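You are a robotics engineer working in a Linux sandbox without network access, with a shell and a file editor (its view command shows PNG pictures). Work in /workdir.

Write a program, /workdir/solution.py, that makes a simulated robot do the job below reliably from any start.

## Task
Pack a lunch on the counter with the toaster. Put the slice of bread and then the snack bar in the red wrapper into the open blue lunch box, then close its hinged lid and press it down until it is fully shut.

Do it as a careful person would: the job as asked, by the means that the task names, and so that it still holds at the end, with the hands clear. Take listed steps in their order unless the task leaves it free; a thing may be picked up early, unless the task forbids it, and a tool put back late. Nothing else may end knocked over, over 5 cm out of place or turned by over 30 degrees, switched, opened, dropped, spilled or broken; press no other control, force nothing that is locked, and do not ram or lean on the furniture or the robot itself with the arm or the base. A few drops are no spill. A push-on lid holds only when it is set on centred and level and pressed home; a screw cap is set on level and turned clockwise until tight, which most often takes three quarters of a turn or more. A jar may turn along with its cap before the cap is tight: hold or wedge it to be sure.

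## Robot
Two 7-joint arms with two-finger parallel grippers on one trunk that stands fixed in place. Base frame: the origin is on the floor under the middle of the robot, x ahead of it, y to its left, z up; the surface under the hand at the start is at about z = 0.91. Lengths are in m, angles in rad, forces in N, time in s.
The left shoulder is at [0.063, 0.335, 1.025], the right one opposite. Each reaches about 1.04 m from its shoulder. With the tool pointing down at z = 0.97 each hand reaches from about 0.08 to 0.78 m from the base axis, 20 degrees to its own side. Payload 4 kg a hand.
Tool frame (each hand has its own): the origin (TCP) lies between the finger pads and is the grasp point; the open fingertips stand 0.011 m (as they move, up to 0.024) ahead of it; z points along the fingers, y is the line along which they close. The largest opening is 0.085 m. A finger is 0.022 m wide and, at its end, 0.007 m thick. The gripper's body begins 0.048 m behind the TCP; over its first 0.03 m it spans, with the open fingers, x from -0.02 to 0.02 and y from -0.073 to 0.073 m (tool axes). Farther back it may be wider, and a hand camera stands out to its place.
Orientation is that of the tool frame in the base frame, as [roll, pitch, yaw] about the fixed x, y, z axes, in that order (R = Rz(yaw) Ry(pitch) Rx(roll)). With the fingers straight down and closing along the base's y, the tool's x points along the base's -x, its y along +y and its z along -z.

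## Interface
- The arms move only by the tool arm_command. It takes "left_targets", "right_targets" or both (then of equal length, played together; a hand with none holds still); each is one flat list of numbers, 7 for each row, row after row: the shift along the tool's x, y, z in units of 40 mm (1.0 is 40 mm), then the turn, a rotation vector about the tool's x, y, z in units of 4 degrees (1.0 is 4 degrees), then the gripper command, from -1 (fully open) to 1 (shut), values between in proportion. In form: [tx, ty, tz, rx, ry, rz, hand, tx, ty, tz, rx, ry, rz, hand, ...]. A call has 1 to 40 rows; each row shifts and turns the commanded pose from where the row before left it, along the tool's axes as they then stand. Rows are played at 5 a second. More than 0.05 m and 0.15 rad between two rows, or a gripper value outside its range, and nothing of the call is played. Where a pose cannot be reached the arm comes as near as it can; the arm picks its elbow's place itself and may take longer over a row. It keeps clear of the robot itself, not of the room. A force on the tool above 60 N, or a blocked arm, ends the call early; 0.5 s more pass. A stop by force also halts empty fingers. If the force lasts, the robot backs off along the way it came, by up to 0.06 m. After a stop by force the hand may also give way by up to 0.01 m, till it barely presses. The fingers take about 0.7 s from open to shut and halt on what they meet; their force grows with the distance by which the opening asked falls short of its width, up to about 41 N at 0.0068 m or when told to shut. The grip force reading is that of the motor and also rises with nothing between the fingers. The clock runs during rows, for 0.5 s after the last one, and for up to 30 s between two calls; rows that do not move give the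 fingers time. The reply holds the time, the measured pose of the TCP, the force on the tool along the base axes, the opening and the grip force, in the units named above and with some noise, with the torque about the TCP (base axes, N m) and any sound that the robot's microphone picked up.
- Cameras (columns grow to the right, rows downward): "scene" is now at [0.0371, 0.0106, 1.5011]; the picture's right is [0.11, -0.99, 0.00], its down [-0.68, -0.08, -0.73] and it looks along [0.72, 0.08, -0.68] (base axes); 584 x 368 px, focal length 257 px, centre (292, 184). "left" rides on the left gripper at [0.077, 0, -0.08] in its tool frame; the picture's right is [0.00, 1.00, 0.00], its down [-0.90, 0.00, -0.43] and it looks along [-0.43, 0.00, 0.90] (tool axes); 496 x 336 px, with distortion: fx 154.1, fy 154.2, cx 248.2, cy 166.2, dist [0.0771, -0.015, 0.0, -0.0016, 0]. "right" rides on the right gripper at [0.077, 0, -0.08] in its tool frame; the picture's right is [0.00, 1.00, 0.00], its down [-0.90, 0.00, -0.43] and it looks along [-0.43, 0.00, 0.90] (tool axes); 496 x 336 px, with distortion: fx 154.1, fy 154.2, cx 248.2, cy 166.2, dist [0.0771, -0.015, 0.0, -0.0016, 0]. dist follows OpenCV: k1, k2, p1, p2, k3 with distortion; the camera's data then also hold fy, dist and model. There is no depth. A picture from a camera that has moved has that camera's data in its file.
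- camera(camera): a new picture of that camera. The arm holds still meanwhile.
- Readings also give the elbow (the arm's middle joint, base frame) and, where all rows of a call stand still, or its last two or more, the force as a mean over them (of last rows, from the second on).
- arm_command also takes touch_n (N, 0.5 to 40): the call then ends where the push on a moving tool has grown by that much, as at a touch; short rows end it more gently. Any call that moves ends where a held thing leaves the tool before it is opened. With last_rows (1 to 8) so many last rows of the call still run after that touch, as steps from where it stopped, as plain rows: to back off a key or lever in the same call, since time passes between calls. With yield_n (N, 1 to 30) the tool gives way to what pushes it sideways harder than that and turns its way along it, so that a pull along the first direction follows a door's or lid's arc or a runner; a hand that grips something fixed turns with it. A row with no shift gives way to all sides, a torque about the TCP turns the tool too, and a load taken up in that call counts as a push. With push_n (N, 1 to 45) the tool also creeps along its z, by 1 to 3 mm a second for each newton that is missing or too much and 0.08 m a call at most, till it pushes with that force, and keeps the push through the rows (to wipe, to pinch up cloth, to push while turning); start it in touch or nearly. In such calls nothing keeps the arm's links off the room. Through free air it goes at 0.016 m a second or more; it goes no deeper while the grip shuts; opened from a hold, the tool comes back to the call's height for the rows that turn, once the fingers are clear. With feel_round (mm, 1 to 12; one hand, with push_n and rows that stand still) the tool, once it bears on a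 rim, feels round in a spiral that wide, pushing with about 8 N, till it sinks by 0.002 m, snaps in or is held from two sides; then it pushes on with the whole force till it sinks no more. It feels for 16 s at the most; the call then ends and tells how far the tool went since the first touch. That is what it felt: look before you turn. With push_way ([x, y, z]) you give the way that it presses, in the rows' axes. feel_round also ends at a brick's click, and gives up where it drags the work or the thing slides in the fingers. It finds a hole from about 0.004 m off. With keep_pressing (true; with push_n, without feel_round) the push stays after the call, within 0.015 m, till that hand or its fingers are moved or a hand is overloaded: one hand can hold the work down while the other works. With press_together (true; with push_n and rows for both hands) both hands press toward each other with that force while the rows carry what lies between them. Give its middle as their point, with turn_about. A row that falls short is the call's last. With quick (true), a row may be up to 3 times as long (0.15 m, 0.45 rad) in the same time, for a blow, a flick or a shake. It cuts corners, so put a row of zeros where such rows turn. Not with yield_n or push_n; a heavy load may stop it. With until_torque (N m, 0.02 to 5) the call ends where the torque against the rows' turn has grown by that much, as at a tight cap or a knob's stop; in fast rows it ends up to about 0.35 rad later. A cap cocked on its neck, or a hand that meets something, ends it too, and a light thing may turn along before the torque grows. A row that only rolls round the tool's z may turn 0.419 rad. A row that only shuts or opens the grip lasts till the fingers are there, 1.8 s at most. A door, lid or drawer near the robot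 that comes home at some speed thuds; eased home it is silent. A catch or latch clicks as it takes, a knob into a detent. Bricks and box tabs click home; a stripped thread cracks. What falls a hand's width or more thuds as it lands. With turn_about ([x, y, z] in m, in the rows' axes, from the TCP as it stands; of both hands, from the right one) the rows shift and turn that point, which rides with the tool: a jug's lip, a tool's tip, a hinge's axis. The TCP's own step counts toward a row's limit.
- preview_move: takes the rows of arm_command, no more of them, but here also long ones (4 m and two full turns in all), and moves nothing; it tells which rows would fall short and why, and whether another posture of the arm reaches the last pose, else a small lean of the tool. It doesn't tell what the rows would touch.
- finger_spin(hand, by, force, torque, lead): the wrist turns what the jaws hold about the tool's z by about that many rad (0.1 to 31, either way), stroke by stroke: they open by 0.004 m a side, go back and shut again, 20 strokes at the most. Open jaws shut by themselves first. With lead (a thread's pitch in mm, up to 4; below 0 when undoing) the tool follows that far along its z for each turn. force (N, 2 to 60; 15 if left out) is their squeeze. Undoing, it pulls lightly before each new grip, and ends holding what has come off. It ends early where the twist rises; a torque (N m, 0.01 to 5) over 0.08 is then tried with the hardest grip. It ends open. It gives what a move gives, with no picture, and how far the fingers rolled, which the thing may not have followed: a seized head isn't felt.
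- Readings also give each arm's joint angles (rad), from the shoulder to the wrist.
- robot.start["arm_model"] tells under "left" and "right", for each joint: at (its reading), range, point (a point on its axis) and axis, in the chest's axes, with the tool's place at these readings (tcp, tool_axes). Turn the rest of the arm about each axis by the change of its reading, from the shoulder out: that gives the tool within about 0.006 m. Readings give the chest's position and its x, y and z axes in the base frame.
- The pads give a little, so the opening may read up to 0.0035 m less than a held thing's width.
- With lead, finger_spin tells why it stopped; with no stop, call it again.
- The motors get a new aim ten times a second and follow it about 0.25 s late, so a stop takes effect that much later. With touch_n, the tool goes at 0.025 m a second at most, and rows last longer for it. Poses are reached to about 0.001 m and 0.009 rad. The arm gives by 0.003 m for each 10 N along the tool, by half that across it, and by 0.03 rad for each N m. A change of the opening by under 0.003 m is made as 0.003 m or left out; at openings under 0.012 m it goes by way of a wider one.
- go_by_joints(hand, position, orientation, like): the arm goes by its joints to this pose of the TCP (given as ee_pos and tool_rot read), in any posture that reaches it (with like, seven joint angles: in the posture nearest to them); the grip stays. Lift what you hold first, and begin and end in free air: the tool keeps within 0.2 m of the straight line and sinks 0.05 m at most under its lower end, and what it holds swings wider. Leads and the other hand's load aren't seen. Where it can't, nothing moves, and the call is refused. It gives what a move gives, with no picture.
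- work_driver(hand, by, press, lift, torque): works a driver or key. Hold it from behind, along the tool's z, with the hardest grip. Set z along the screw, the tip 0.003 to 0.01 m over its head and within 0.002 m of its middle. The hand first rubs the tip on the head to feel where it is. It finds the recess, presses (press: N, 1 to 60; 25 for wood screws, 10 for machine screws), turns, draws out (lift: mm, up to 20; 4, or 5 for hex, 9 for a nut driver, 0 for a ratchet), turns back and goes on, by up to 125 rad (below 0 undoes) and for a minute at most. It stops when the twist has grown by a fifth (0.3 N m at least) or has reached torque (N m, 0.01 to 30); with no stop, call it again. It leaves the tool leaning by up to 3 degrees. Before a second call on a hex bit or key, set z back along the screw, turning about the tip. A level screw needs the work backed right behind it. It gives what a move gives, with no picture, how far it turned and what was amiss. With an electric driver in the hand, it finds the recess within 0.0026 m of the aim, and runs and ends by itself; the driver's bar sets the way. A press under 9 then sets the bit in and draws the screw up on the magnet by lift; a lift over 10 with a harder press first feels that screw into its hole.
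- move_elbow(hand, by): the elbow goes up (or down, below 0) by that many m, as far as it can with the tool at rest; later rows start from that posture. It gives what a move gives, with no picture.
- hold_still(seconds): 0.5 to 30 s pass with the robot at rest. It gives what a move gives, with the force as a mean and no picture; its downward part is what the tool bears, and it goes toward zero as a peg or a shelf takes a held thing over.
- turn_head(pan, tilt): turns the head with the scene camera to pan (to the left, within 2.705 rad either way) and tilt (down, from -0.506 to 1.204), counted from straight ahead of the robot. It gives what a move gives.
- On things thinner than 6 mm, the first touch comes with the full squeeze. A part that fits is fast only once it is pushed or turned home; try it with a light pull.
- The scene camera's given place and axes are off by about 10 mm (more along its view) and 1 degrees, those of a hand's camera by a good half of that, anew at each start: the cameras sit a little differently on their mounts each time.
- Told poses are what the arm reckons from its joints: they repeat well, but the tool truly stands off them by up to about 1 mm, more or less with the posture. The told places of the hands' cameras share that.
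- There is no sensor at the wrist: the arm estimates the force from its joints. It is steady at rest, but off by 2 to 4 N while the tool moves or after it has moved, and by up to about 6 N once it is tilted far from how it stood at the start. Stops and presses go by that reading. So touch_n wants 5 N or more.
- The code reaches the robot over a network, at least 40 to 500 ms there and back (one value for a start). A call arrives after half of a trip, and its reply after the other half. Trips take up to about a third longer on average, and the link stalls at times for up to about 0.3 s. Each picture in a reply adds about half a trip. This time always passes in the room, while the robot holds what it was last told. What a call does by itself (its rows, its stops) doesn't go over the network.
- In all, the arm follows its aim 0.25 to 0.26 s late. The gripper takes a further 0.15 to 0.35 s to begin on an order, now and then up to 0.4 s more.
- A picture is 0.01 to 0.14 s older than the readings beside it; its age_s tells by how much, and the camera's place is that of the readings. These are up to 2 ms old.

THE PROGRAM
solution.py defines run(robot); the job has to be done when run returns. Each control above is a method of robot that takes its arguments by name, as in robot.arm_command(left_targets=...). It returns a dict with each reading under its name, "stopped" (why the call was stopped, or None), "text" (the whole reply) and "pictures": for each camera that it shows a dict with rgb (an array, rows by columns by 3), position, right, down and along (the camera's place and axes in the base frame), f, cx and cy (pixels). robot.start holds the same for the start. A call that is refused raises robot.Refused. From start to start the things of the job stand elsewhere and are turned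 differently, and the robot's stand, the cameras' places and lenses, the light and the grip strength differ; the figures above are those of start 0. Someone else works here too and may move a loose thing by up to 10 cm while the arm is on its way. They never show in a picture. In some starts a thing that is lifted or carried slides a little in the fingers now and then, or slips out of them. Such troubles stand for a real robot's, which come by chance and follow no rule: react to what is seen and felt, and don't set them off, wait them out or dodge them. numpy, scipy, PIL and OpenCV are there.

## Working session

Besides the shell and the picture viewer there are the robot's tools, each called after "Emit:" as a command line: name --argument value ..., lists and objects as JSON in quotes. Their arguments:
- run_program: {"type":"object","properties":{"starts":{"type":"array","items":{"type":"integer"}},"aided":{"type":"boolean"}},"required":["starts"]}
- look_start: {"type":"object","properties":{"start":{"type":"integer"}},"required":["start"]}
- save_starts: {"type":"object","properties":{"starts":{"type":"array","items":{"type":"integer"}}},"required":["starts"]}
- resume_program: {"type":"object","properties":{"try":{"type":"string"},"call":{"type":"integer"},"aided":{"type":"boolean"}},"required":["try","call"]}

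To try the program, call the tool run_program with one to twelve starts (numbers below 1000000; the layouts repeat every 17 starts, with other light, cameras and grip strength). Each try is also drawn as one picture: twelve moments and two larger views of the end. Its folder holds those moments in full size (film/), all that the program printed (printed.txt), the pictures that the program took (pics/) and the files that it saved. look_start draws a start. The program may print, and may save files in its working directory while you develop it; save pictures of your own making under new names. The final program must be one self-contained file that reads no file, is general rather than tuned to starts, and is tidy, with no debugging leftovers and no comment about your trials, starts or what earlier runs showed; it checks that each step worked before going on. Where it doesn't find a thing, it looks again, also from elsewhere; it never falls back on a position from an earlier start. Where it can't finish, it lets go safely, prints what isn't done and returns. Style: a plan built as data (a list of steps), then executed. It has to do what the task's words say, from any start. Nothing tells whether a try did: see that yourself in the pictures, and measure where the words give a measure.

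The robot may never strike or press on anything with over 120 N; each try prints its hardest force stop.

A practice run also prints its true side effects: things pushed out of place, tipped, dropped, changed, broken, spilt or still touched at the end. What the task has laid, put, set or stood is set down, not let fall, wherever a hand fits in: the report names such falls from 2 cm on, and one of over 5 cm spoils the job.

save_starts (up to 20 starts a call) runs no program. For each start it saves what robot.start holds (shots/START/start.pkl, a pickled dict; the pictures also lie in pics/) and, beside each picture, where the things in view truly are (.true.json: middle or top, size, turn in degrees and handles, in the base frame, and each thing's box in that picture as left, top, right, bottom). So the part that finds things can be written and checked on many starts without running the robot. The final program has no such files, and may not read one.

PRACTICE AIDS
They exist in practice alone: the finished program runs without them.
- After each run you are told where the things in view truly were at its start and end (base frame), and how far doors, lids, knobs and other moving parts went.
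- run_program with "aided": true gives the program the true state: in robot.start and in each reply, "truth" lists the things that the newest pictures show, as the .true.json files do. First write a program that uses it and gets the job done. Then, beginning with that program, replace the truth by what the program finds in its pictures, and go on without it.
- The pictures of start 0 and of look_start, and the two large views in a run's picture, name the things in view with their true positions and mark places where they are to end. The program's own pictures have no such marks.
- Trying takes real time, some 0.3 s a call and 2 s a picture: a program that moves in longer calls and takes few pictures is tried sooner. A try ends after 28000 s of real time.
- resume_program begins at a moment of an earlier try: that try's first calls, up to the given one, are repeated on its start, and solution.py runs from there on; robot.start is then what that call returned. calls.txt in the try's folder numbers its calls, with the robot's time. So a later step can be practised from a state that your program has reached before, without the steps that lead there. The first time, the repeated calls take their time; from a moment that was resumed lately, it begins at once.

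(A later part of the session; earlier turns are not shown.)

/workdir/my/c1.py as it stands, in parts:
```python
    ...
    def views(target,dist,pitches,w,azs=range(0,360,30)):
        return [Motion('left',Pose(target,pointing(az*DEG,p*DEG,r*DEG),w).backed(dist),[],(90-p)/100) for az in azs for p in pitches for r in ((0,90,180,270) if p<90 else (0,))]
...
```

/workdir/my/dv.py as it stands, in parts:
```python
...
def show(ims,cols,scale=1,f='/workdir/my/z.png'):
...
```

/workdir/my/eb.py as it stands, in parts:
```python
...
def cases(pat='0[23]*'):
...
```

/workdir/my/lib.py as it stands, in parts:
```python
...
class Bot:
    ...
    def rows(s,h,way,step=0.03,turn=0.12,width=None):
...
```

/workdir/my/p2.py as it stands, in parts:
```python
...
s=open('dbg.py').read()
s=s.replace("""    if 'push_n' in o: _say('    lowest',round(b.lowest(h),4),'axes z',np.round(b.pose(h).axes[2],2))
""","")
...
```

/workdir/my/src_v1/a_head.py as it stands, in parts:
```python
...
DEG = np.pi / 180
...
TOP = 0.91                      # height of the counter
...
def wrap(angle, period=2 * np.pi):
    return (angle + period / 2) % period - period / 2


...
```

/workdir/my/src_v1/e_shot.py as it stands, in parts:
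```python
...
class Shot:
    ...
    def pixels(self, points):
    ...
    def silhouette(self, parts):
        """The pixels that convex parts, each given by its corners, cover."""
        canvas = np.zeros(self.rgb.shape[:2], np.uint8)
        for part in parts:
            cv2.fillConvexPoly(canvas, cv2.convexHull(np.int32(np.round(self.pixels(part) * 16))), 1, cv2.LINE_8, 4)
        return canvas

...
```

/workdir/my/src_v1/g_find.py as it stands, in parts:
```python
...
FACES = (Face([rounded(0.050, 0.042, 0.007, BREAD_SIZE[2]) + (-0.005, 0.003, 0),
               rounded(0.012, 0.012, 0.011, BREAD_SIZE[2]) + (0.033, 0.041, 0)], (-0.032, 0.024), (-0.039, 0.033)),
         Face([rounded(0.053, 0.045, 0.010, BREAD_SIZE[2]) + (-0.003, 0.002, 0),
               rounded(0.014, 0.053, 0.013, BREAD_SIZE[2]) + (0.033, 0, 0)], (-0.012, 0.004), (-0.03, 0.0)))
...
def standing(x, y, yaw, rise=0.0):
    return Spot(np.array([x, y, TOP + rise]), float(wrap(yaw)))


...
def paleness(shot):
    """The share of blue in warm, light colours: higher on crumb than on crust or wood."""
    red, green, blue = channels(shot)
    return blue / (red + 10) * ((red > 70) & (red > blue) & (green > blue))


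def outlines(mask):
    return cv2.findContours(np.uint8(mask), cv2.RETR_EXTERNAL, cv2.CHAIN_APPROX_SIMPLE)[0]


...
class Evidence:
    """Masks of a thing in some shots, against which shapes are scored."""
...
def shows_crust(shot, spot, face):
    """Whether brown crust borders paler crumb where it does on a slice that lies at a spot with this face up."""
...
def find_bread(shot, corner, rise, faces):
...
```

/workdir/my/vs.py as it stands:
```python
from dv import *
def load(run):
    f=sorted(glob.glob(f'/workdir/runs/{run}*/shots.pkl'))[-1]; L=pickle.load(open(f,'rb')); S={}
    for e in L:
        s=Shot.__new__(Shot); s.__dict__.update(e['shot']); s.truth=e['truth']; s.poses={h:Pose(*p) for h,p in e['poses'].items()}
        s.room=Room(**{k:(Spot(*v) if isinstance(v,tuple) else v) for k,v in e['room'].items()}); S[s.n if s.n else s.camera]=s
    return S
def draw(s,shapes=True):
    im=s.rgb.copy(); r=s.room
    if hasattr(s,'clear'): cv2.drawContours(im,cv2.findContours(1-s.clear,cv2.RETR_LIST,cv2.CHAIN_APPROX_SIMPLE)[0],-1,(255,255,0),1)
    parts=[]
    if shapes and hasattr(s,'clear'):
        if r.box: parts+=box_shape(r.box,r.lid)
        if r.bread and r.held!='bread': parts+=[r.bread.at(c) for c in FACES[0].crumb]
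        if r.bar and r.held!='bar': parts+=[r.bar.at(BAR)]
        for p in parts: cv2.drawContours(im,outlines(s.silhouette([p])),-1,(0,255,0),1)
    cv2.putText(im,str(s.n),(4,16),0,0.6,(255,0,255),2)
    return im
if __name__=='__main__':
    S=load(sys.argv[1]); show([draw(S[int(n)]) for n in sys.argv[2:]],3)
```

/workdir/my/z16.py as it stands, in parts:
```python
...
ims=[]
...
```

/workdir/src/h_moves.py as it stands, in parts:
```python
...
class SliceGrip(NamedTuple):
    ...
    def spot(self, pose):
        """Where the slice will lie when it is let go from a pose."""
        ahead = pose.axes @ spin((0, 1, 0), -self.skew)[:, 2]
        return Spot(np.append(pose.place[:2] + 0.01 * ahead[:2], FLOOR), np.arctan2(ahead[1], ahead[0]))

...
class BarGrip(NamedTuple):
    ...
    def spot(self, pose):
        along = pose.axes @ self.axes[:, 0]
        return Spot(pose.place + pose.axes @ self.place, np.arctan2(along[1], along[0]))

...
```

Emit:
run_program --starts '[215,222,223,224,225,226,229,231]' --aided true

```text
start 215: the program ran to its end; ended at 351 s after 187 calls; force stops 0; side effects: none; picture: runs/040_start215/film.png
truly, at the start (base frame, m): slice of bread middle [0.481, 0.15, 0.917]; lunch box middle [0.687, 0.073, 0.931], turned -177.0 degrees; snack bar middle [0.441, -0.313, 0.921], turned 165.0 degrees; lunch box lid middle [0.693, -0.039, 1.02], turned to 105.0 degrees (shut 0.0, open 105.0); lime middle [0.448, -0.22, 0.933], turned -90.0 degrees; toaster cancel button middle [0.625, -0.17, 0.948], slid to -0.0 (shut 0.0, open 0.002); range oven dial middle [0.382, 0.3, 0.857], turned to 0.0 degrees (shut 0.0, open 260.0); toaster browning dial middle [0.621, -0.23, 0.948], turned to 100.0 degrees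 (shut 0.0, open 250.0); toaster lever middle [0.731, -0.2, 1.036], slid to -0.0 (shut 0.0, open 0.076); range front right knob middle [0.382, 0.404, 0.857], turned to 180.0 degrees (shut 180.0, open 0.0)
truly, at the end (base frame, m): slice of bread middle [0.713, 0.075, 0.921]; lunch box middle [0.688, 0.073, 0.931], turned -177.0 degrees; lunch box lid middle [0.688, 0.075, 0.977], turned to -0.0 degrees (shut 0.0, open 105.0); saucepan middle [0.55, 0.637, 0.969], turned -90.0 degrees; range back right knob middle [0.382, 0.507, 0.857], turned to 180.0 degrees (shut 180.0, open 0.0)
truly, parts that move: lunch box lid turns from 0 (shut) to 105 (open) degrees: 105 at the start, -0 to 105 on the way, -0 at the end; toaster cancel button slides from 0 (shut) to 2 (open) mm: -0 at the start, -0 to -0 on the way, -0 at the end; range oven dial turns from 0 (shut) to 260 (open) degrees: 0 at the start, 0 to 0 on the way, 0 at the end; toaster browning dial turns from 0 (shut) to 250 (open) degrees: 100 at the start, 100 to 100 on the way, 100 at the end; toaster lever slides from 0 (shut) to 76 (open) mm: -0 at the start, -0 to -0 on the way, -0 at the end; range front right knob turns from 180 (shut) to 0 (open) degrees: 180 at the start, 180 to 180 on the way, 180 at the end; range back right knob turns from 180 (shut) to 0 (open) degrees: 180 at the start, 180 to 180 on the way, 180 at the end; range back left knob turns from 180 (shut) to 0 (open) degrees: 180 at the start, 180 to 180 on the way, 180 at the end
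Setback at 'take the snack bar': the bar slipped out of the fingers
Done: the bread and the snack bar are in the lunch box, and its lid is shut.

start 222: the program ran to its end; ended at 296 s after 155 calls; force stops 0; side effects: none; picture: runs/040_start222/film.png
truly, at the start (base frame, m): slice of bread middle [0.401, 0.04, 0.917]; lunch box middle [0.668, -0.002, 0.931], turned 155.0 degrees; snack bar middle [0.431, -0.105, 0.921], turned -21.0 degrees; lunch box lid middle [0.62, -0.103, 1.02], turned to 105.0 degrees (shut 0.0, open 105.0); lime middle [0.478, -0.27, 0.933], turned -90.0 degrees; toaster browning dial middle [0.571, -0.28, 0.948], turned to 100.0 degrees (shut 0.0, open 250.0); range oven dial middle [0.332, 0.25, 0.857], turned to 0.0 degrees (shut 0.0, open 260.0); toaster lever middle [0.681, -0.25, 1.036], slid to -0.0 (shut 0.0, open 0.076); range front right knob middle [0.332, 0.354, 0.857], turned to 180.0 degrees (shut 180.0, open 0.0); toaster middle [0.712, -0.25, 1.005], turned -90.0 degrees
truly, at the end (base frame, m): slice of bread middle [0.7, -0.019, 0.921]; lunch box middle [0.666, -0.003, 0.931], turned 155.0 degrees; snack bar middle [0.689, -0.006, 0.937], turned -24.0 degrees; lunch box lid middle [0.667, -0.001, 0.977], turned to -0.0 degrees (shut 0.0, open 105.0); range back left knob middle [0.332, 0.561, 0.857], turned to 180.0 degrees (shut 180.0, open 0.0); saucepan middle [0.5, 0.587, 0.969], turned -90.0 degrees; range back right knob middle [0.332, 0.457, 0.857], turned to 180.0 degrees (shut 180.0, open 0.0)
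truly, parts that move: lunch box lid turns from 0 (shut) to 105 (open) degrees: 105 at the start, -0 to 105 on the way, -0 at the end; toaster browning dial turns from 0 (shut) to 250 (open) degrees: 100 at the start, 100 to 100 on the way, 100 at the end; range oven dial turns from 0 (shut) to 260 (open) degrees: 0 at the start, 0 to 0 on the way, 0 at the end; toaster lever slides from 0 (shut) to 76 (open) mm: -0 at the start, -0 to -0 on the way, -0 at the end; range front right knob turns from 180 (shut) to 0 (open) degrees: 180 at the start, 180 to 180 on the way, 180 at the end; range back right knob turns from 180 (shut) to 0 (open) degrees: 180 at the start, 180 to 180 on the way, 180 at the end; range back left knob turns from 180 (shut) to 0 (open) degrees: 180 at the start, 180 to 180 on the way, 180 at the end; range front left knob turns from 180 (shut) to 0 (open) degrees: 180 at the start, 180 to 180 on the way, 180 at the end
Done: the bread and the snack bar are in the lunch box, and its lid is shut.

start 223: the program ran to its end; ended at 406 s after 167 calls; force stops 0; side effects: none; picture: runs/040_start223/film.png
truly, at the start (base frame, m): slice of bread middle [0.419, 0.149, 0.917]; lunch box middle [0.672, 0.028, 0.931], turned 41.0 degrees; snack bar middle [0.376, -0.009, 0.921], turned -72.0 degrees; lunch box lid middle [0.598, 0.112, 1.02], turned to 105.0 degrees (shut 0.0, open 105.0); lime middle [0.45, -0.174, 0.933], turned -90.0 degrees; toaster browning dial middle [0.571, -0.23, 0.948], turned to 100.0 degrees (shut 0.0, open 250.0); toaster lever middle [0.681, -0.2, 1.036], slid to -0.0 (shut 0.0, open 0.076); range oven dial middle [0.332, 0.3, 0.857], turned to 0.0 degrees (shut 0.0, open 260.0);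 toaster middle [0.712, -0.2, 1.005], turned -90.0 degrees
truly, at the end (base frame, m): slice of bread middle [0.693, 0.054, 0.92]; lunch box middle [0.666, 0.029, 0.931], turned 41.0 degrees; snack bar middle [0.684, 0.034, 0.936], turned 42.0 degrees; lunch box lid middle [0.667, 0.027, 0.977], turned to -0.0 degrees (shut 0.0, open 105.0); range front left knob middle [0.332, 0.715, 0.857], turned to 180.0 degrees (shut 180.0, open 0.0); saucepan lid middle [0.5, 0.721, 1.035], turned -90.0 degrees; range back left knob middle [0.332, 0.611, 0.857], turned to 180.0 degrees (shut 180.0, open 0.0); saucepan middle [0.5, 0.637, 0.969], turned -90.0 degrees; range back right knob middle [0.332, 0.507, 0.857], turned to 180.0 degrees (shut 180.0, open 0.0)
truly, parts that move: lunch box lid turns from 0 (shut) to 105 (open) degrees: 105 at the start, -0 to 105 on the way, -0 at the end; toaster browning dial turns from 0 (shut) to 250 (open) degrees: 100 at the start, 100 to 100 on the way, 100 at the end; toaster lever slides from 0 (shut) to 76 (open) mm: -0 at the start, -0 to -0 on the way, -0 at the end; range oven dial turns from 0 (shut) to 260 (open) degrees: 0 at the start, 0 to 0 on the way, 0 at the end; range front right knob turns from 180 (shut) to 0 (open) degrees: 180 at the start, 180 to 180 on the way, 180 at the end; range back right knob turns from 180 (shut) to 0 (open) degrees: 180 at the start, 180 to 180 on the way, 180 at the end; range back left knob turns from 180 (shut) to 0 (open) degrees: 180 at the start, 180 to 180 on the way, 180 at the end; range front left knob turns from 180 (shut) to 0 (open) degrees: 180 at the start, 180 to 180 on the way, 180 at the end
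Done: the bread and the snack bar are in the lunch box, and its lid is shut.

start 224: the program ran to its end; ended at 397 s after 177 calls; force stops 0; side effects: none; picture: runs/040_start224/film.png
truly, at the start (base frame, m): slice of bread middle [0.386, 0.1, 0.917]; lunch box middle [0.578, 0.032, 0.931], turned 74.0 degrees; snack bar middle [0.317, -0.034, 0.921], turned 72.0 degrees; lunch box lid middle [0.471, 0.063, 1.02], turned to 105.0 degrees (shut 0.0, open 105.0); lime middle [0.4, -0.23, 0.933], turned -90.0 degrees; toaster cancel button middle [0.525, -0.22, 0.948], slid to -0.0 (shut 0.0, open 0.002); toaster lever middle [0.631, -0.25, 1.036], slid to -0.0 (shut 0.0, open 0.076); toaster browning dial middle [0.521, -0.28, 0.948], turned to 100.0 degrees (shut 0.0, open 250.0); range oven dial middle [0.282, 0.25, 0.857], turned to 0.0 degrees (shut 0.0, open 260.0); toaster middle [0.662, -0.25, 1.005], turned -90.0 degrees; range front right knob middle [0.282, 0.354, 0.857], turned to 180.0 degrees (shut 180.0, open 0.0)
truly, at the end (base frame, m): lunch box middle [0.576, 0.035, 0.931], turned 74.0 degrees; lunch box lid middle [0.579, 0.034, 0.977], turned to -0.0 degrees (shut 0.0, open 105.0); saucepan lid middle [0.45, 0.671, 1.035], turned -90.0 degrees; sponge middle [0.36, 0.83, 0.926]; range front left knob middle [0.282, 0.665, 0.857], turned to 180.0 degrees (shut 180.0, open 0.0); saucepan middle [0.45, 0.587, 0.969], turned -90.0 degrees; range back left knob middle [0.282, 0.561, 0.857], turned to 180.0 degrees (shut 180.0, open 0.0); range back right knob middle [0.282, 0.457, 0.857], turned to 180.0 degrees (shut 180.0, open 0.0)
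truly, parts that move: lunch box lid turns from 0 (shut) to 105 (open) degrees: 105 at the start, -0 to 105 on the way, -0 at the end; toaster cancel button slides from 0 (shut) to 2 (open) mm: -0 at the start, -0 to -0 on the way, -0 at the end; toaster lever slides from 0 (shut) to 76 (open) mm: -0 at the start, -0 to -0 on the way, -0 at the end; toaster browning dial turns from 0 (shut) to 250 (open) degrees: 100 at the start, 100 to 100 on the way, 100 at the end; range oven dial turns from 0 (shut) to 260 (open) degrees: 0 at the start, 0 to 0 on the way, 0 at the end; range front right knob turns from 180 (shut) to 0 (open) degrees: 180 at the start, 180 to 180 on the way, 180 at the end; range back right knob turns from 180 (shut) to 0 (open) degrees: 180 at the start, 180 to 180 on the way, 180 at the end; range back left knob turns from 180 (shut) to 0 (open) degrees: 180 at the start, 180 to 180 on the way, 180 at the end
Done: the bread and the snack bar are in the lunch box, and its lid is shut.

start 225: the program ran to its end; ended at 689 s after 191 calls; force stops 0; side effects: none; picture: runs/040_start225/film.png
truly, at the start (base frame, m): slice of bread middle [0.433, 0.163, 0.917]; lunch box middle [0.662, 0.027, 0.931], turned -64.0 degrees; snack bar middle [0.372, -0.015, 0.921], turned 123.0 degrees; lunch box lid middle [0.762, 0.076, 1.02], turned to 105.0 degrees (shut 0.0, open 105.0); lime middle [0.45, -0.27, 0.933], turned -90.0 degrees; toaster browning dial middle [0.571, -0.23, 0.948], turned to 100.0 degrees (shut 0.0, open 250.0); toaster lever middle [0.681, -0.2, 1.036], slid to -0.0 (shut 0.0, open 0.076); range oven dial middle [0.332, 0.3, 0.857], turned to 0.0 degrees (shut 0.0, open 260.0); toaster middle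 [0.712, -0.2, 1.005], turned -90.0 degrees
truly, at the end (base frame, m): slice of bread middle [0.35, 0.145, 0.916]; lunch box middle [0.662, 0.027, 0.932], turned -64.0 degrees; snack bar middle [0.372, -0.015, 0.921], turned 123.0 degrees; lunch box lid middle [0.762, 0.076, 1.02], turned to 105.0 degrees (shut 0.0, open 105.0); range front left knob middle [0.332, 0.715, 0.857], turned to 180.0 degrees (shut 180.0, open 0.0); saucepan lid middle [0.5, 0.721, 1.035], turned -90.0 degrees; range back left knob middle [0.332, 0.611, 0.857], turned to 180.0 degrees (shut 180.0, open 0.0); sponge middle [0.41, 0.88, 0.926]; saucepan middle [0.5, 0.637, 0.969], turned -90.0 degrees; range back right knob middle [0.332, 0.507, 0.857], turned to 180.0 degrees (shut 180.0, open 0.0)
truly, parts that move: lunch box lid turns from 0 (shut) to 105 (open) degrees: 105 at the start, 105 to 105 on the way, 105 at the end; toaster browning dial turns from 0 (shut) to 250 (open) degrees: 100 at the start, 100 to 100 on the way, 100 at the end; toaster lever slides from 0 (shut) to 76 (open) mm: -0 at the start, -0 to -0 on the way, -0 at the end; range oven dial turns from 0 (shut) to 260 (open) degrees: 0 at the start, 0 to 0 on the way, 0 at the end; range front right knob turns from 180 (shut) to 0 (open) degrees: 180 at the start, 180 to 180 on the way, 180 at the end; range back right knob turns from 180 (shut) to 0 (open) degrees: 180 at the start, 180 to 180 on the way, 180 at the end; range back left knob turns from 180 (shut) to 0 (open) degrees: 180 at the start, 180 to 180 on the way, 180 at the end; range front left knob turns from 180 (shut) to 0 (open) degrees: 180 at the start, 180 to 180 on the way, 180 at the end
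Setback at 'take the bread': the bread does not lie as it should
Setback at 'take the bread': the bread does not lie as it should
Setback at 'take the bread': the bread does not lie as it should
Setback at 'take the bread': the bread does not lie as it should
Setback at 'take the bread': the bread does not lie as it should
Setback at 'take the bread': the bread does not lie as it should
Not done: take the bread; lay the bread in the box; ease the bread flat; take the snack bar; set the snack bar in the box; fold the lid down; press the lid shut; take the hands away

start 226: the program ran to its end; ended at 374 s after 176 calls; force stops 0; side effects: none; picture: runs/040_start226/film.png
truly, at the start (base frame, m): slice of bread middle [0.519, 0.112, 0.917]; lunch box middle [0.76, 0.056, 0.931], turned 88.0 degrees; snack bar middle [0.549, -0.02, 0.921], turned -11.0 degrees; lunch box lid middle [0.648, 0.059, 1.02], turned to 105.0 degrees (shut 0.0, open 105.0); lime middle [0.58, -0.22, 0.933], turned -90.0 degrees; toaster cancel button middle [0.625, -0.17, 0.948], slid to -0.0 (shut 0.0, open 0.002); range oven dial middle [0.382, 0.3, 0.857], turned to 0.0 degrees (shut 0.0, open 260.0); toaster browning dial middle [0.621, -0.23, 0.948], turned to 100.0 degrees (shut 0.0, open 250.0); toaster lever middle [0.731, -0.2, 1.036], slid to -0.0 (shut 0.0, open 0.076); range front right knob middle [0.382, 0.404, 0.857], turned to 180.0 degrees (shut 180.0, open 0.0)
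truly, at the end (base frame, m): lunch box middle [0.763, 0.055, 0.931], turned 88.0 degrees; lunch box lid middle [0.765, 0.055, 0.977], turned to -0.0 degrees (shut 0.0, open 105.0); range front left knob middle [0.382, 0.715, 0.857], turned to 180.0 degrees (shut 180.0, open 0.0); range back left knob middle [0.382, 0.611, 0.857], turned to 180.0 degrees (shut 180.0, open 0.0); saucepan lid middle [0.55, 0.721, 1.035], turned -90.0 degrees; sponge middle [0.46, 0.88, 0.926]; saucepan middle [0.55, 0.637, 0.969], turned -90.0 degrees; range back right knob middle [0.382, 0.507, 0.857], turned to 180.0 degrees (shut 180.0, open 0.0)
truly, parts that move: lunch box lid turns from 0 (shut) to 105 (open) degrees: 105 at the start, -0 to 105 on the way, -0 at the end; toaster cancel button slides from 0 (shut) to 2 (open) mm: -0 at the start, -0 to -0 on the way, -0 at the end; range oven dial turns from 0 (shut) to 260 (open) degrees: 0 at the start, 0 to 0 on the way, 0 at the end; toaster browning dial turns from 0 (shut) to 250 (open) degrees: 100 at the start, 100 to 100 on the way, 100 at the end; toaster lever slides from 0 (shut) to 76 (open) mm: -0 at the start, -0 to -0 on the way, -0 at the end; range front right knob turns from 180 (shut) to 0 (open) degrees: 180 at the start, 180 to 180 on the way, 180 at the end; range back right knob turns from 180 (shut) to 0 (open) degrees: 180 at the start, 180 to 180 on the way, 180 at the end; range back left knob turns from 180 (shut) to 0 (open) degrees: 180 at the start, 180 to 180 on the way, 180 at the end
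Done: the bread and the snack bar are in the lunch box, and its lid is shut.

start 229: the program ran to its end; ended at 357 s after 178 calls; force stops 0; side effects: none; picture: runs/040_start229/film.png
truly, at the start (base frame, m): slice of bread middle [0.35, 0.164, 0.917]; lunch box middle [0.631, 0.107, 0.931], turned 43.0 degrees; snack bar middle [0.391, -0.266, 0.921], turned -174.0 degrees; lunch box lid middle [0.554, 0.188, 1.02], turned to 105.0 degrees (shut 0.0, open 105.0); lime middle [0.4, -0.167, 0.933], turned -90.0 degrees; toaster cancel button middle [0.525, -0.17, 0.948], slid to -0.0 (shut 0.0, open 0.002); toaster browning dial middle [0.521, -0.23, 0.948], turned to 100.0 degrees (shut 0.0, open 250.0); toaster lever middle [0.631, -0.2, 1.036], slid to -0.0 (shut 0.0, open 0.076); toaster middle [0.662, -0.2, 1.005], turned -90.0 degrees; range oven dial middle [0.282, 0.3, 0.857], turned to 0.0 degrees (shut 0.0, open 260.0); range front right knob middle [0.282, 0.404, 0.857], turned to 180.0 degrees (shut 180.0, open 0.0)
truly, at the end (base frame, m): lunch box middle [0.631, 0.107, 0.931], turned 43.0 degrees; lunch box lid middle [0.632, 0.105, 0.977], turned to -0.0 degrees (shut 0.0, open 105.0); saucepan lid middle [0.45, 0.721, 1.035], turned -90.0 degrees; saucepan middle [0.45, 0.637, 0.969], turned -90.0 degrees; range back left knob middle [0.282, 0.611, 0.857], turned to 180.0 degrees (shut 180.0, open 0.0); range back right knob middle [0.282, 0.507, 0.857], turned to 180.0 degrees (shut 180.0, open 0.0)
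truly, parts that move: lunch box lid turns from 0 (shut) to 105 (open) degrees: 105 at the start, -0 to 105 on the way, -0 at the end; toaster cancel button slides from 0 (shut) to 2 (open) mm: -0 at the start, -0 to -0 on the way, -0 at the end; toaster browning dial turns from 0 (shut) to 250 (open) degrees: 100 at the start, 100 to 100 on the way, 100 at the end; toaster lever slides from 0 (shut) to 76 (open) mm: -0 at the start, -0 to -0 on the way, -0 at the end; range oven dial turns from 0 (shut) to 260 (open) degrees: 0 at the start, 0 to 0 on the way, 0 at the end; range front right knob turns from 180 (shut) to 0 (open) degrees: 180 at the start, 180 to 180 on the way, 180 at the end; range back right knob turns from 180 (shut) to 0 (open) degrees: 180 at the start, 180 to 180 on the way, 180 at the end; range back left knob turns from 180 (shut) to 0 (open) degrees: 180 at the start, 180 to 180 on the way, 180 at the end
Done: the bread and the snack bar are in the lunch box, and its lid is shut.

start 231: the program ran to its end; ended at 357 s after 175 calls; force stops 0; side effects: none; picture: runs/040_start231/film.png
truly, at the start (base frame, m): slice of bread middle [0.457, 0.063, 0.917]; lunch box middle [0.637, 0.087, 0.931], turned 112.0 degrees; snack bar middle [0.34, -0.083, 0.921], turned -156.0 degrees; lunch box lid middle [0.533, 0.045, 1.02], turned to 105.0 degrees (shut 0.0, open 105.0); toaster cancel button middle [0.525, -0.17, 0.948], slid to -0.0 (shut 0.0, open 0.002); lime middle [0.455, -0.22, 0.933], turned -90.0 degrees; toaster lever middle [0.631, -0.2, 1.036], slid to -0.0 (shut 0.0, open 0.076); toaster browning dial middle [0.521, -0.23, 0.948], turned to 100.0 degrees (shut 0.0, open 250.0); range oven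 dial middle [0.282, 0.3, 0.857], turned to 0.0 degrees (shut 0.0, open 260.0); toaster middle [0.662, -0.2, 1.005], turned -90.0 degrees; range front right knob middle [0.282, 0.404, 0.857], turned to 180.0 degrees (shut 180.0, open 0.0)
truly, at the end (base frame, m): lunch box middle [0.636, 0.087, 0.931], turned 112.0 degrees; lunch box lid middle [0.638, 0.088, 0.977], turned to -0.0 degrees (shut 0.0, open 105.0); saucepan lid middle [0.45, 0.721, 1.035], turned -90.0 degrees; saucepan middle [0.45, 0.637, 0.969], turned -90.0 degrees; range back left knob middle [0.282, 0.611, 0.857], turned to 180.0 degrees (shut 180.0, open 0.0); range back right knob middle [0.282, 0.507, 0.857], turned to 180.0 degrees (shut 180.0, open 0.0)
truly, parts that move: lunch box lid turns from 0 (shut) to 105 (open) degrees: 105 at the start, -0 to 105 on the way, -0 at the end; toaster cancel button slides from 0 (shut) to 2 (open) mm: -0 at the start, -0 to -0 on the way, -0 at the end; toaster lever slides from 0 (shut) to 76 (open) mm: -0 at the start, -0 to -0 on the way, -0 at the end; toaster browning dial turns from 0 (shut) to 250 (open) degrees: 100 at the start, 100 to 100 on the way, 100 at the end; range oven dial turns from 0 (shut) to 260 (open) degrees: 0 at the start, 0 to 0 on the way, 0 at the end; range front right knob turns from 180 (shut) to 0 (open) degrees: 180 at the start, 180 to 180 on the way, 180 at the end; range back right knob turns from 180 (shut) to 0 (open) degrees: 180 at the start, 180 to 180 on the way, 180 at the end; range back left knob turns from 180 (shut) to 0 (open) degrees: 180 at the start, 180 to 180 on the way, 180 at the end
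Done: the bread and the snack bar are in the lunch box, and its lid is shut.
```

```bash
cd /workdir; grep -v "see box\|see bar" runs/040_start225/trace.txt | cut -c1-150 | head -75
```

```text
#0 t0 look over the counter
    see bread [28, 32] o0.96 v1.00 err(-1,2 yaw91) 
   truth box[0.662,0.027,0.931]-64.0/0 bread[0.433,0.163,0.917]/0.923 bar[0.372,-0.015,0.921]123.0/0 lid 105.0
#32 t63 slide the bread to the counter's edge
  plan slide the bread to the edge: l c0.3 az91 p90 [0.432 0.165 1.012]  81s
    see bread [36] o0.96 v0.62 err(-2,0 yaw91) 
    see bread [39] o0.00 v0.00  
  #40 {'touch_n': 8} [0.4314 0.1636 0.9425] [-0.1 -0.5  1.3]
    see bread [44] o0.93 v0.58 err(-0,1 yaw2) 
   truth box[0.662,0.027,0.932]-64.0/0 bread[0.348,0.144,0.916]/0.923 bar[0.372,-0.015,0.921]123.0/0 lid 105.0
#45 t118 take the bread
  plan take the bread: l c3.6 az22 p43 [0.282 0.138 0.954] [ 1.57 -0.24  0.  ] 2s
    see bread [50] o0.90 v1.00 err(-14,6 yaw-178) 
  SETBACK the bread does not lie as it should
   truth box[0.662,0.027,0.932]-64.0/0 bread[0.348,0.144,0.916]/0.923 bar[0.372,-0.015,0.921]123.0/0 lid 105.0
  #52 back_off l [0.282 0.138 0.955] [-0.056  0.028  0.032]
#52 t132 slide the bread to the counter's edge
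  plan slide the bread to the edge: l c0.2 az2 p90 [0.334 0.15  1.012]  37s
    see bread [56] o0.92 v0.50 err(1,1 yaw3) 
  plan slide the bread to the edge: l c0.0 az3 p90 [0.349 0.145 1.012]  36s
    see bread [59] o0.00 v0.00  
    see bread [62] o0.76 v0.62 err(1,4 yaw0) 
  #63 {'touch_n': 8} [0.3495 0.1457 0.9425] [-0.5 -0.2  1.5]
    see bread [66] o0.92 v0.62 err(0,2 yaw1) 
   truth box[0.662,0.027,0.932]-64.0/0 bread[0.347,0.144,0.915]/0.923 bar[0.372,-0.015,0.921]123.0/0 lid 105.0
#67 t206 take the bread
  plan take the bread: r c3.6 az20 p43 [0.281 0.141 0.954] [ 1.57 -0.24  0.  ] 2s
    see bread [79] o0.89 v1.00 err(-16,8 yaw-180) 
  SETBACK the bread does not lie as it should
   truth box[0.662,0.027,0.932]-64.0/0 bread[0.347,0.144,0.915]/0.923 bar[0.372,-0.015,0.921]123.0/0 lid 105.0
  #81 back_off r [0.281 0.14  0.955] [-0.056  0.029  0.031]
#81 t238 slide the bread to the counter's edge
  plan slide the bread to the edge: r c0.2 az-180 p90 [0.331 0.152 1.012]  38s
    see bread [86] o0.92 v0.62 err(-4,1 yaw1) 
  plan slide the bread to the edge: r c0.0 az-179 p90 [0.343 0.145 1.012]  38s
    see bread [89] o0.91 v0.62 err(-3,1 yaw2) 
    see bread [92] o0.91 v0.50 err(-4,-0 yaw-1) 
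  #93 {'touch_n': 8} [0.3434 0.1449 0.9428] [0.9 1.2 0.2]
    see bread [96] o0.92 v0.68 err(-2,1 yaw-1) 
   truth box[0.662,0.027,0.932]-64.0/0 bread[0.349,0.145,0.916]/0.923 bar[0.372,-0.015,0.921]123.0/0 lid 105.0
#97 t314 take the bread
  plan take the bread: r c2.8 az19 p43 [0.28  0.142 0.954] [ 1.57 -0.24  0.  ] 2s
    see bread [102] o0.89 v1.00 err(-14,9 yaw179) 
  SETBACK the bread does not lie as it should
   truth box[0.662,0.027,0.932]-64.0/0 bread[0.349,0.145,0.916]/0.923 bar[0.372,-0.015,0.921]123.0/0 lid 105.0
  #104 back_off r [0.28  0.141 0.954] [-0.056  0.03   0.032]
#104 t330 slide the bread to the counter's edge
  plan slide the bread to the edge: r c0.3 az179 p90 [0.335 0.154 1.012]  38s
    see bread [108] o0.91 v0.62 err(-3,1 yaw-0) 
  plan slide the bread to the edge: r c0.0 az180 p90 [0.346 0.146 1.012]  37s
    see bread [111] o0.92 v0.61 err(-2,1 yaw-0) 
    see bread [114] o0.91 v0.50 err(-3,0 yaw-2) 
  #115 {'touch_n': 8} [0.3473 0.1465 0.9428] [-1.8  0.3  1.5]
    see bread [118] o0.92 v0.70 err(-3,0 yaw-0) 
   truth box[0.662,0.027,0.932]-64.0/0 bread[0.35,0.145,0.916]/0.923 bar[0.372,-0.015,0.921]123.0/0 lid 105.0
#119 t404 take the bread
  plan take the bread: r c3.0 az19 p43 [0.28  0.141 0.954] [ 1.57 -0.24  0.  ] 2s
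    see bread [123] o0.89 v1.00 err(-15,9 yaw179) 
  SETBACK the bread does not lie as it should
   truth box[0.662,0.027,0.932]-64.0/0 bread[0.35,0.145,0.916]/0.923 bar[0.372,-0.015,0.921]123.0/0 lid 105.0
  #125 back_off r [0.28  0.141 0.954] [-0.035 -0.033  0.051]
#125 t417 slide the bread to the counter's edge
  plan slide the bread to the edge: r c0.4 az179 p90 [0.335 0.154 1.012]  35s
    see bread [129] o0.91 v0.62 err(-4,-0 yaw-1) 
  plan slide the bread to the edge: r c0.1 az179 p90 [0.346 0.145 1.012]  37s
    see bread [132] o0.91 v0.62 err(-3,0 yaw-0) 
    see bread [135] o0.91 v0.50 err(-4,-1 yaw-2) 
  #136 {'touch_n': 8} [0.347  0.146  0.9424] [-0.4  0.6  1. ]
    see bread [139] o0.92 v0.69 err(-2,1 yaw1) 
   truth box[0.662,0.027,0.932]-64.0/0 bread[0.35,0.145,0.916]/0.923 bar[0.372,-0.015,0.921]123.0/0 lid 105.0
#140 t491 take the bread
  plan take the bread: r c2.9 az20 p43 [0.281 0.141 0.954] [ 1.57 -0.24  0.  ] 2s
    see bread [145] o0.89 v1.00 err(-14,8 yaw179) 
  SETBACK the bread does not lie as it should
   truth box[0.662,0.027,0.932]-64.0/0 bread[0.35,0.145,0.916]/0.923 bar[0.372,-0.015,0.921]123.0/0 lid 105.0
```

```bash
cd /workdir/my && cat z16.py eb.py; cat > r5.py <<'E'
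from vs import *
import dv
S=load('040_start225'); ims=[]
of=Evidence.fit
def fit(e,shape,g,steps,tries=1):
    r=of(e,shape,g,steps,tries)
    g=np.array(g); a=of(e,shape,g[np.abs(wrap(g[:,2]))<0.5],steps,2)
    print(r[0],r[1],'| near 0:',a[0],a[1]); s,m=e.views[0]
    im=s.rgb.copy(); mm=cv2.cvtColor(np.uint8(m*255),cv2.COLOR_GRAY2RGB)
    for p,c in ((r[0],(255,0,0)),(a[0],(0,255,0))): cv2.drawContours(mm,outlines(s.silhouette(shape(*p))),-1,c,1)
    cv2.drawContours(mm,cv2.findContours(1-s.clear,cv2.RETR_LIST,cv2.CHAIN_APPROX_SIMPLE)[0],-1,(255,255,0),1)
    x,y=np.int32(s.pixels(standing(*a[0]).place)); sl=np.s_[max(0,y-70):y+70,max(0,x-80):x+80]
    ims.extend([im[sl],np.uint8(np.clip(paleness(s)*300,0,255))[sl],mm[sl]])
    print(shows_crust(s,standing(*r[0]),FACES[0]),shows_crust(s,standing(*a[0]),FACES[0]))
    return r
Evidence.fit=fit
for n in (50,102):
    print(n); find_bread(S[n],S[n].room.corner,0,FACES[:1])
show(ims,3,2.5)
E
python3 r5.py
```

```text
from vs import *
def crop(s):
    c=np.array(s.truth['slice of bread']['centre']); g=level_grid(c,0.11,0.0006,c[2]+0.006); im=np.ascontiguousarray(s.sample(s.rgb,g)[::-1,::-1]); cv2.putText(im,str(s.n),(4,16),0,0.6,(255,0,255),2); return im
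ims=[]
for a in sys.argv[1:]:
    r,n=a.split(':'); S=load(r); K=[k for k in S if isinstance(k,int) and S[k].camera!='scene']; n=int(n); n=K[n] if n<0 else min(K,key=lambda k:abs(k-n)); ims.append(crop(S[n])); print(a,n,S[n].truth['slice of bread'])
show(ims,4)
from vs import *
def cases(pat='0[23]*'):
    for f in sorted(glob.glob(f'/workdir/runs/{pat}/shots.pkl')):
        run=f.split('/')[-2]
        try: S=load(run)
        except Exception as e: continue
        for n,s in S.items():
            if not isinstance(n,int) or not hasattr(s,'clear') or s.room.corner is None or s.room.held=='bread': continue
            t=s.truth.get('slice of bread')
            if not t or t['centre'][2]>0.93 or s.room.lid<1: continue
            if s.room.in_box('bar'): continue
            c=np.array(t['corners']); e=c[0]-c[1]
            s.rise=0.003*(t['centre'][2]>0.919)
            s.true=Spot(np.array([*t['centre'][:2],TOP+s.rise]),np.arctan2(e[1],e[0])); s.run=run
            s.vis=s.share_in_view(s.true.at(FACES[0].crumb[0])) if (s.true.place-s.place)@s.axes[:,2]>0.03 else 0
            yield s
if __name__=='__main__':
    C=Counter(); bad=[]
    for s in cases(*sys.argv[1:]):
        m=find_bread(s,s.room.corner,s.rise,FACES[:int(os.environ.get("NF",1))])
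        e=np.linalg.norm((m.spot.place-s.true.place)[:2]) if m.spot else 9
        ok=m.overlap>=0.72 and m.in_view>=0.45
        k=('scene' if s.camera=='scene' else 'hand','vis' if s.vis>=0.5 else 'hid','box' if s.rise else '', 'none' if not ok else 'good' if e<0.007 else 'off' if e<0.02 else 'FALSE'); C[k]+=1
        if k[-1] in('FALSE','off') or k==('hand','vis',k[2],'none'): print(s.run,s.n,k,f'o{m.overlap:.2f} v{m.in_view:.2f} e{e*1000:.0f}')
    for k in sorted(C): print(k,C[k])
50
[0.3536 0.4562 3.7635] 0.4011142061281337 | near 0: [0.3301 0.4259 1.1906] 0.5098684210526315
False False
[0.3342 0.1497 3.1682] 0.8960759072549366 | near 0: [0.3441 0.1425 0.0654] 0.8910793456769271
True True
102
[0.3452 0.419  3.8246] 0.3520532058880039 | near 0: [0.3719 0.4416 0.7072] 0.33420773615495925
False False
[0.4214 0.3594 3.4219] 0.32427184466019415 | near 0: [0.4367 0.3633 0.4607] 0.3152610441767068
False False
[0.3347 0.1545 3.1256] 0.8871155095272926 | near 0: [0.3448 0.147  0.0208] 0.8784049444942118
True True
```

View /workdir/my/z.png

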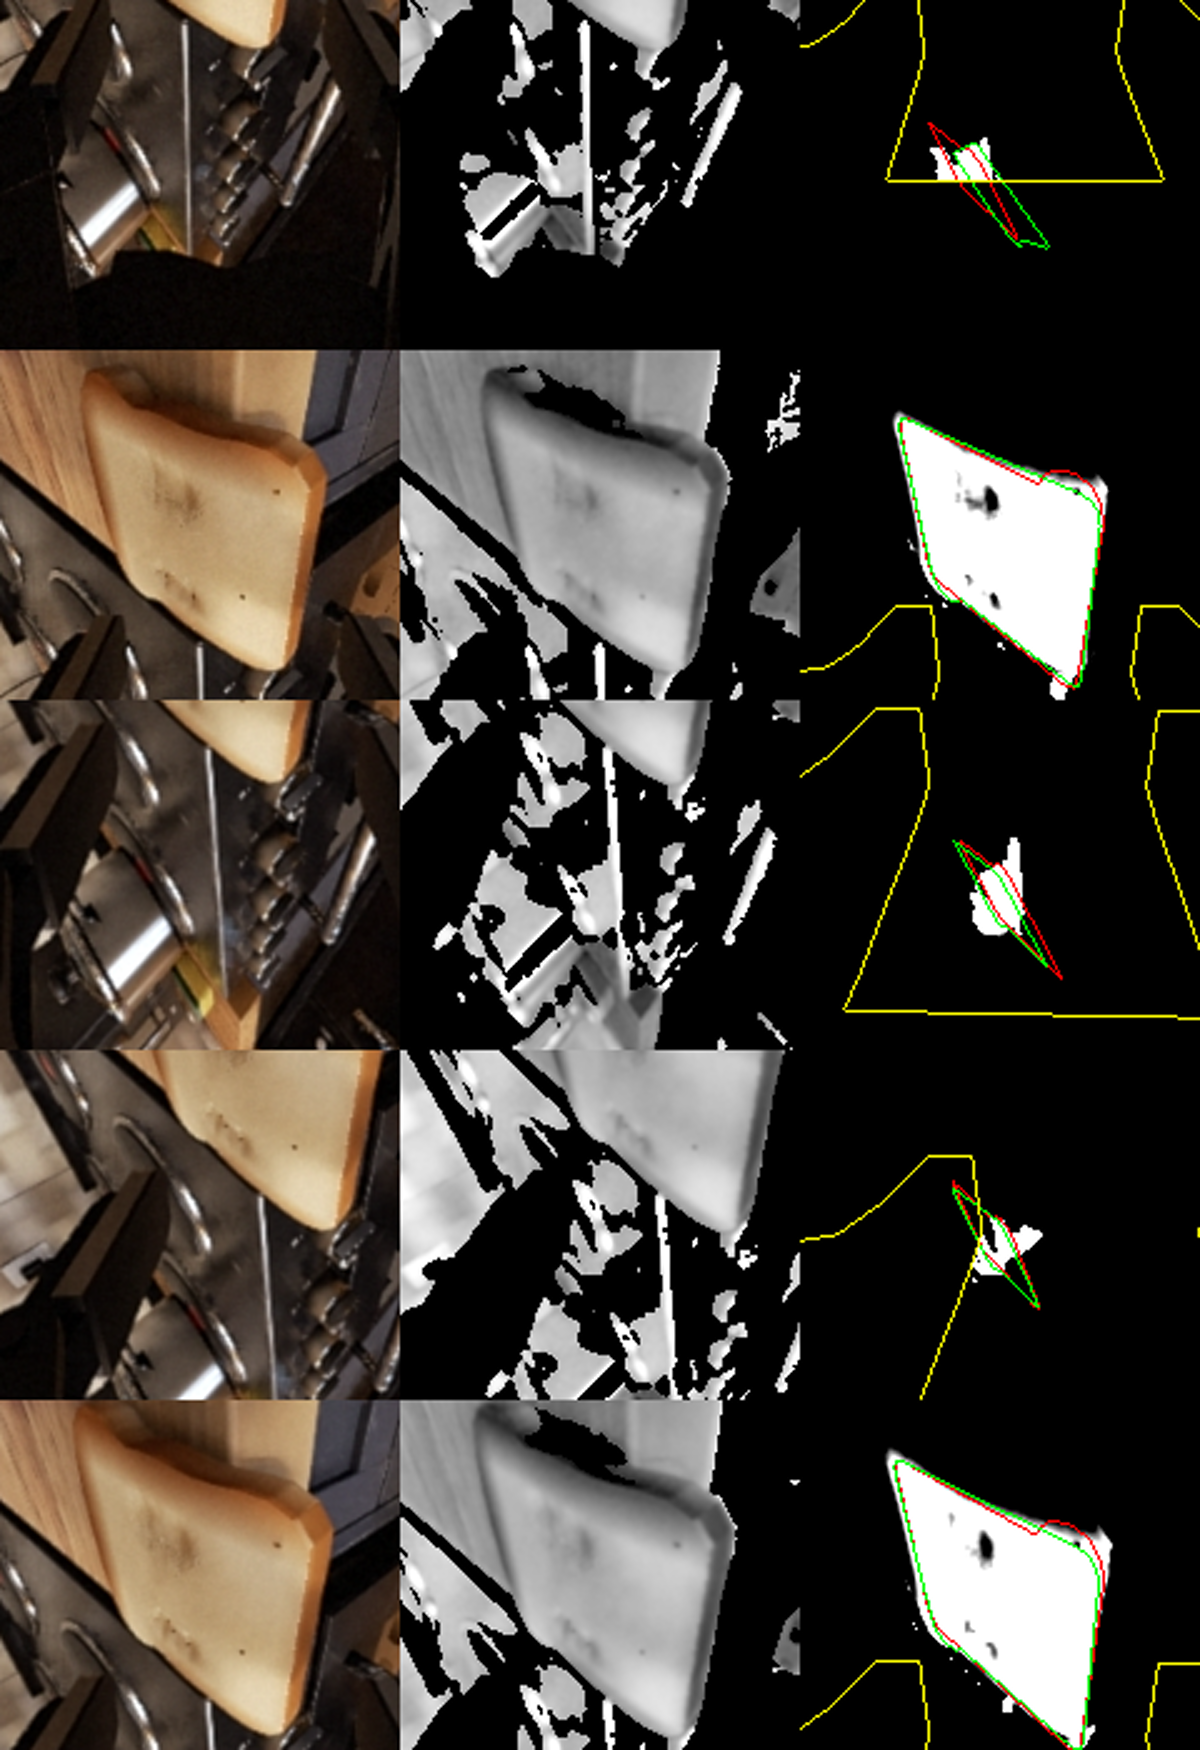

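```bash
cd /workdir/my && grep -H "plan slide\|plan take the bread" ../runs/037_*/trace.txt ../runs/040_*/trace.txt | grep -v 225 | sed 's/..\/runs\///; s/\/trace.txt//; s/the bread to the edge//' | cut -c1-130; cat > r6.py <<'E'
from eb import *
of=Evidence.fit; got=[]
def fit(e,shape,g,steps,tries=1):
    r=of(e,shape,g,steps,tries); g=np.array(g)
    if r[1]>0.7: got.append((r,[of(e,shape,g[np.abs(wrap(g[:,2]-r[0][2]-k*np.pi/2))<0.4],steps,1) for k in (1,2,3)]))
    return r
Evidence.fit=fit; rows=[]
for s in cases(sys.argv[1]):
    if s.vis<0.45: continue
    got.clear(); m=find_bread(s,s.room.corner,s.rise,FACES[:1])
    if m.overlap<0.72 or m.in_view<0.45: continue
    r,o=[x for x in got if x[0][1]==m.overlap][0]
    e=[np.linalg.norm(x[0][:2]-s.true.place[:2])*1000 for x in [r]+o]
    k=s.room.bread
    rows.append((s.run,s.n,s.camera,bool(s.rise),m.overlap,m.in_view,[m.overlap-x[1] for x in o],e,k and wrap(m.spot.yaw-k.yaw)/DEG,s.place[2]-TOP,[shows_crust(s,standing(*x[0],s.rise),FACES[0]) for x in o]))
pickle.dump(rows,open(sys.argv[2],'wb'))
E
(timeout 560 python3 r6.py '03[0-2]*' a.pkl & timeout 560 python3 r6.py '0[34][07]_start2*' b.pkl; wait); python3 - <<'E'
import pickle,numpy as np
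R=pickle.load(open('a.pkl','rb'))+pickle.load(open('b.pkl','rb')); print(len(R))
for r in R:
    if r[7][0]>8 and min(r[7])<r[7][0]-3: print('WRONG',r[0],r[1],r[2],r[3],'o%.2f v%.2f'%r[4:6],np.round(r[6],3),np.round(r[7]),r[8] and round(r[8]),'h%.2f'%r[9],r[10])
for name,sel in (('scene',lambda r:r[2]=='scene'),('survey',lambda r:r[2]!='scene' and r[9]>0.3),('mid',lambda r:r[2]!='scene' and 0.14<r[9]<0.3),('low',lambda r:r[9]<0.14)):
    G=[r for r in R if sel(r) and r[7][0]<7]
    print(name,len(G),'margin to the flipped',np.round(np.percentile([r[6][1] for r in G],[2,10,50,90]),3),'to quarter',np.round(np.percentile([min(r[6][0],r[6][2]) for r in G],[2,10,50,90]),3))
E
```

```text
037_start201:  plan slide : l c0.6 az62 p90 [0.505 0.151 1.012]  0s
037_start201:  plan slide : l c0.0 az4 p90 [ 0.406 -0.097  1.012]  0s
037_start201:  plan take the bread: l c2.7 az-10 p45 [ 0.331 -0.097  0.955] [-1.57 -0.12  0.  ] 3s
037_start201:  plan take the bread: l c1.9 az0 p45 [ 0.331 -0.099  0.955] [-1.57  0.    0.  ] 3s
037_start201:  plan take the bread: l c1.5 az-3 p45 [ 0.324 -0.094  0.955] [-1.57  0.    0.  ] 2s
037_start202:  plan slide : l c0.3 az77 p90 [0.368 0.085 1.012]  0s
037_start202:  plan take the bread: r c3.1 az1 p45 [0.231 0.147 0.955] [1.57 0.   0.  ] 2s
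037_start203:  plan slide : l c0.2 az104 p90 [0.444 0.022 1.012]  0s
037_start203:  plan take the bread: l c2.3 az3 p45 [0.334 0.023 0.955] [1.57 0.   0.  ] 2s
037_start205:  plan slide : l c0.5 az-43 p90 [0.401 0.039 1.012]  0s
037_start205:  plan take the bread: r c2.5 az-2 p45 [0.28  0.027 0.955] [-1.57  0.    0.  ] 3s
037_start206:  plan slide : l c0.3 az108 p90 [0.421 0.151 1.012]  0s
037_start206:  plan take the bread: r c5.4 az-7 p43 [0.281 0.138 0.954] [1.57 0.24 0.  ] 4s
037_start207:  plan slide : r c0.8 az-179 p90 [0.386 0.101 1.012]  0s
037_start207:  plan take the bread: r c4.0 az-11 p45 [0.231 0.1   0.955] [1.57 0.12 0.  ] 8s
037_start208:  plan slide : l c0.3 az91 p90 [0.432 0.161 1.012]  0s
037_start208:  plan take the bread: l c3.4 az22 p43 [0.284 0.136 0.954] [ 1.57 -0.24  0.  ] 2s
037_start209:  plan slide : r c1.1 az123 p90 [0.52  0.111 1.012]  0s
037_start209:  plan take the bread: l c4.5 az8 p45 [0.33  0.041 0.955] [-1.57  0.12  0.  ] 7s
040_start215:  plan slide : l c0.2 az83 p90 [0.48  0.149 1.012]  5s
040_start215:  plan take the bread: r c2.6 az3 p45 [0.333 0.141 0.955] [-1.57  0.    0.  ] 2s
040_start215:  plan take the bread: r c1.7 az1 p45 [0.328 0.143 0.955] [-1.57  0.    0.  ] 2s
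040_start222:  plan slide : l c0.5 az-43 p90 [0.401 0.039 1.012]  35s
040_start222:  plan take the bread: r c3.1 az1 p45 [0.283 0.094 0.955] [-1.57  0.    0.  ] 2s
040_start223:  plan slide : l c0.3 az108 p90 [0.42  0.149 1.012]  75s
040_start223:  plan take the bread: r c7.3 az23 p43 [0.282 0.138 0.954] [-1.57  0.24  0.  ] 9s
040_start223:  plan take the bread: r c4.7 az14 p45 [0.274 0.127 0.955] [-1.57  0.12 -0.01] 9s
040_start224:  plan slide : r c0.8 az180 p90 [0.385 0.102 1.012]  32s
040_start224:  plan take the bread: r c3.4 az-10 p45 [0.227 0.099 0.955] [1.57 0.12 0.  ] 14s
040_start226:  plan slide : r c1.0 az122 p90 [0.519 0.114 1.012]  25s
040_start226:  plan take the bread: l c4.7 az18 p43 [0.331 0.04  0.954] [-1.57  0.24  0.  ] 10s
040_start229:  plan slide : r c0.8 az-171 p90 [0.351 0.161 1.012]  9s
040_start229:  plan take the bread: r c3.2 az-0 p45 [0.231 0.136 0.955] [1.57 0.12 0.  ] 6s
040_start229:  plan take the bread: r c2.0 az1 p45 [0.226 0.143 0.955] [1.57 0.   0.  ] 5s
040_start231:  plan slide : r c1.2 az-5 p75 [0.442 0.064 1.012]  14s
040_start231:  plan take the bread: r c3.8 az-12 p45 [0.231 0.082 0.955] [1.57 0.12 0.  ] 7s
306
WRONG 030_start13 55 scene False o0.84 v0.50 [0.027 0.002 0.054] [19. 24. 11. 23.] -167 h0.58 [True, False, False]
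WRONG 030_start16 86 left True o0.91 v1.00 [0.091 0.005 0.109] [23. 20. 12. 16.] -180 h0.14 [True, True, True]
WRONG 032_start145 109 scene True o0.91 v0.75 [ 0.165 -0.01   0.172] [10. 16.  2.  9.] 178 h0.58 [True, False, False]
WRONG 040_start225 50 left False o0.90 v1.00 [0.112 0.005 0.134] [15. 20.  4. 19.] 179 h0.09 [True, True, False]
WRONG 040_start225 79 right False o0.89 v1.00 [0.114 0.02  0.133] [18. 23.  6. 22.] 179 h0.08 [True, True, False]
WRONG 040_start225 97 scene False o0.83 v0.50 [0.077 0.028 0.07 ] [15. 22. 10. 19.] 175 h0.60 [True, False, False]
WRONG 040_start225 102 right False o0.89 v1.00 [0.103 0.009 0.125] [17. 21.  5. 21.] 180 h0.08 [True, True, False]
WRONG 040_start225 123 right False o0.89 v1.00 [0.103 0.008 0.123] [17. 22.  6. 21.] 179 h0.08 [True, True, False]
WRONG 040_start225 145 right False o0.89 v1.00 [0.101 0.01  0.122] [16. 21.  4. 20.] 178 h0.08 [True, True, False]
WRONG 040_start225 168 right False o0.89 v1.00 [0.1   0.011 0.121] [16. 21.  5. 21.] 179 h0.08 [True, True, False]
scene 72 margin to the flipped [0.008 0.013 0.025 0.033] to quarter [0.056 0.103 0.155 0.185]
survey 4 margin to the flipped [0.008 0.009 0.017 0.026] to quarter [0.068 0.074 0.113 0.147]
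mid 130 margin to the flipped [0.011 0.016 0.022 0.029] to quarter [0.082 0.143 0.183 0.2  ]
low 85 margin to the flipped [0.004 0.011 0.022 0.031] to quarter [0.065 0.086 0.155 0.19 ]
```

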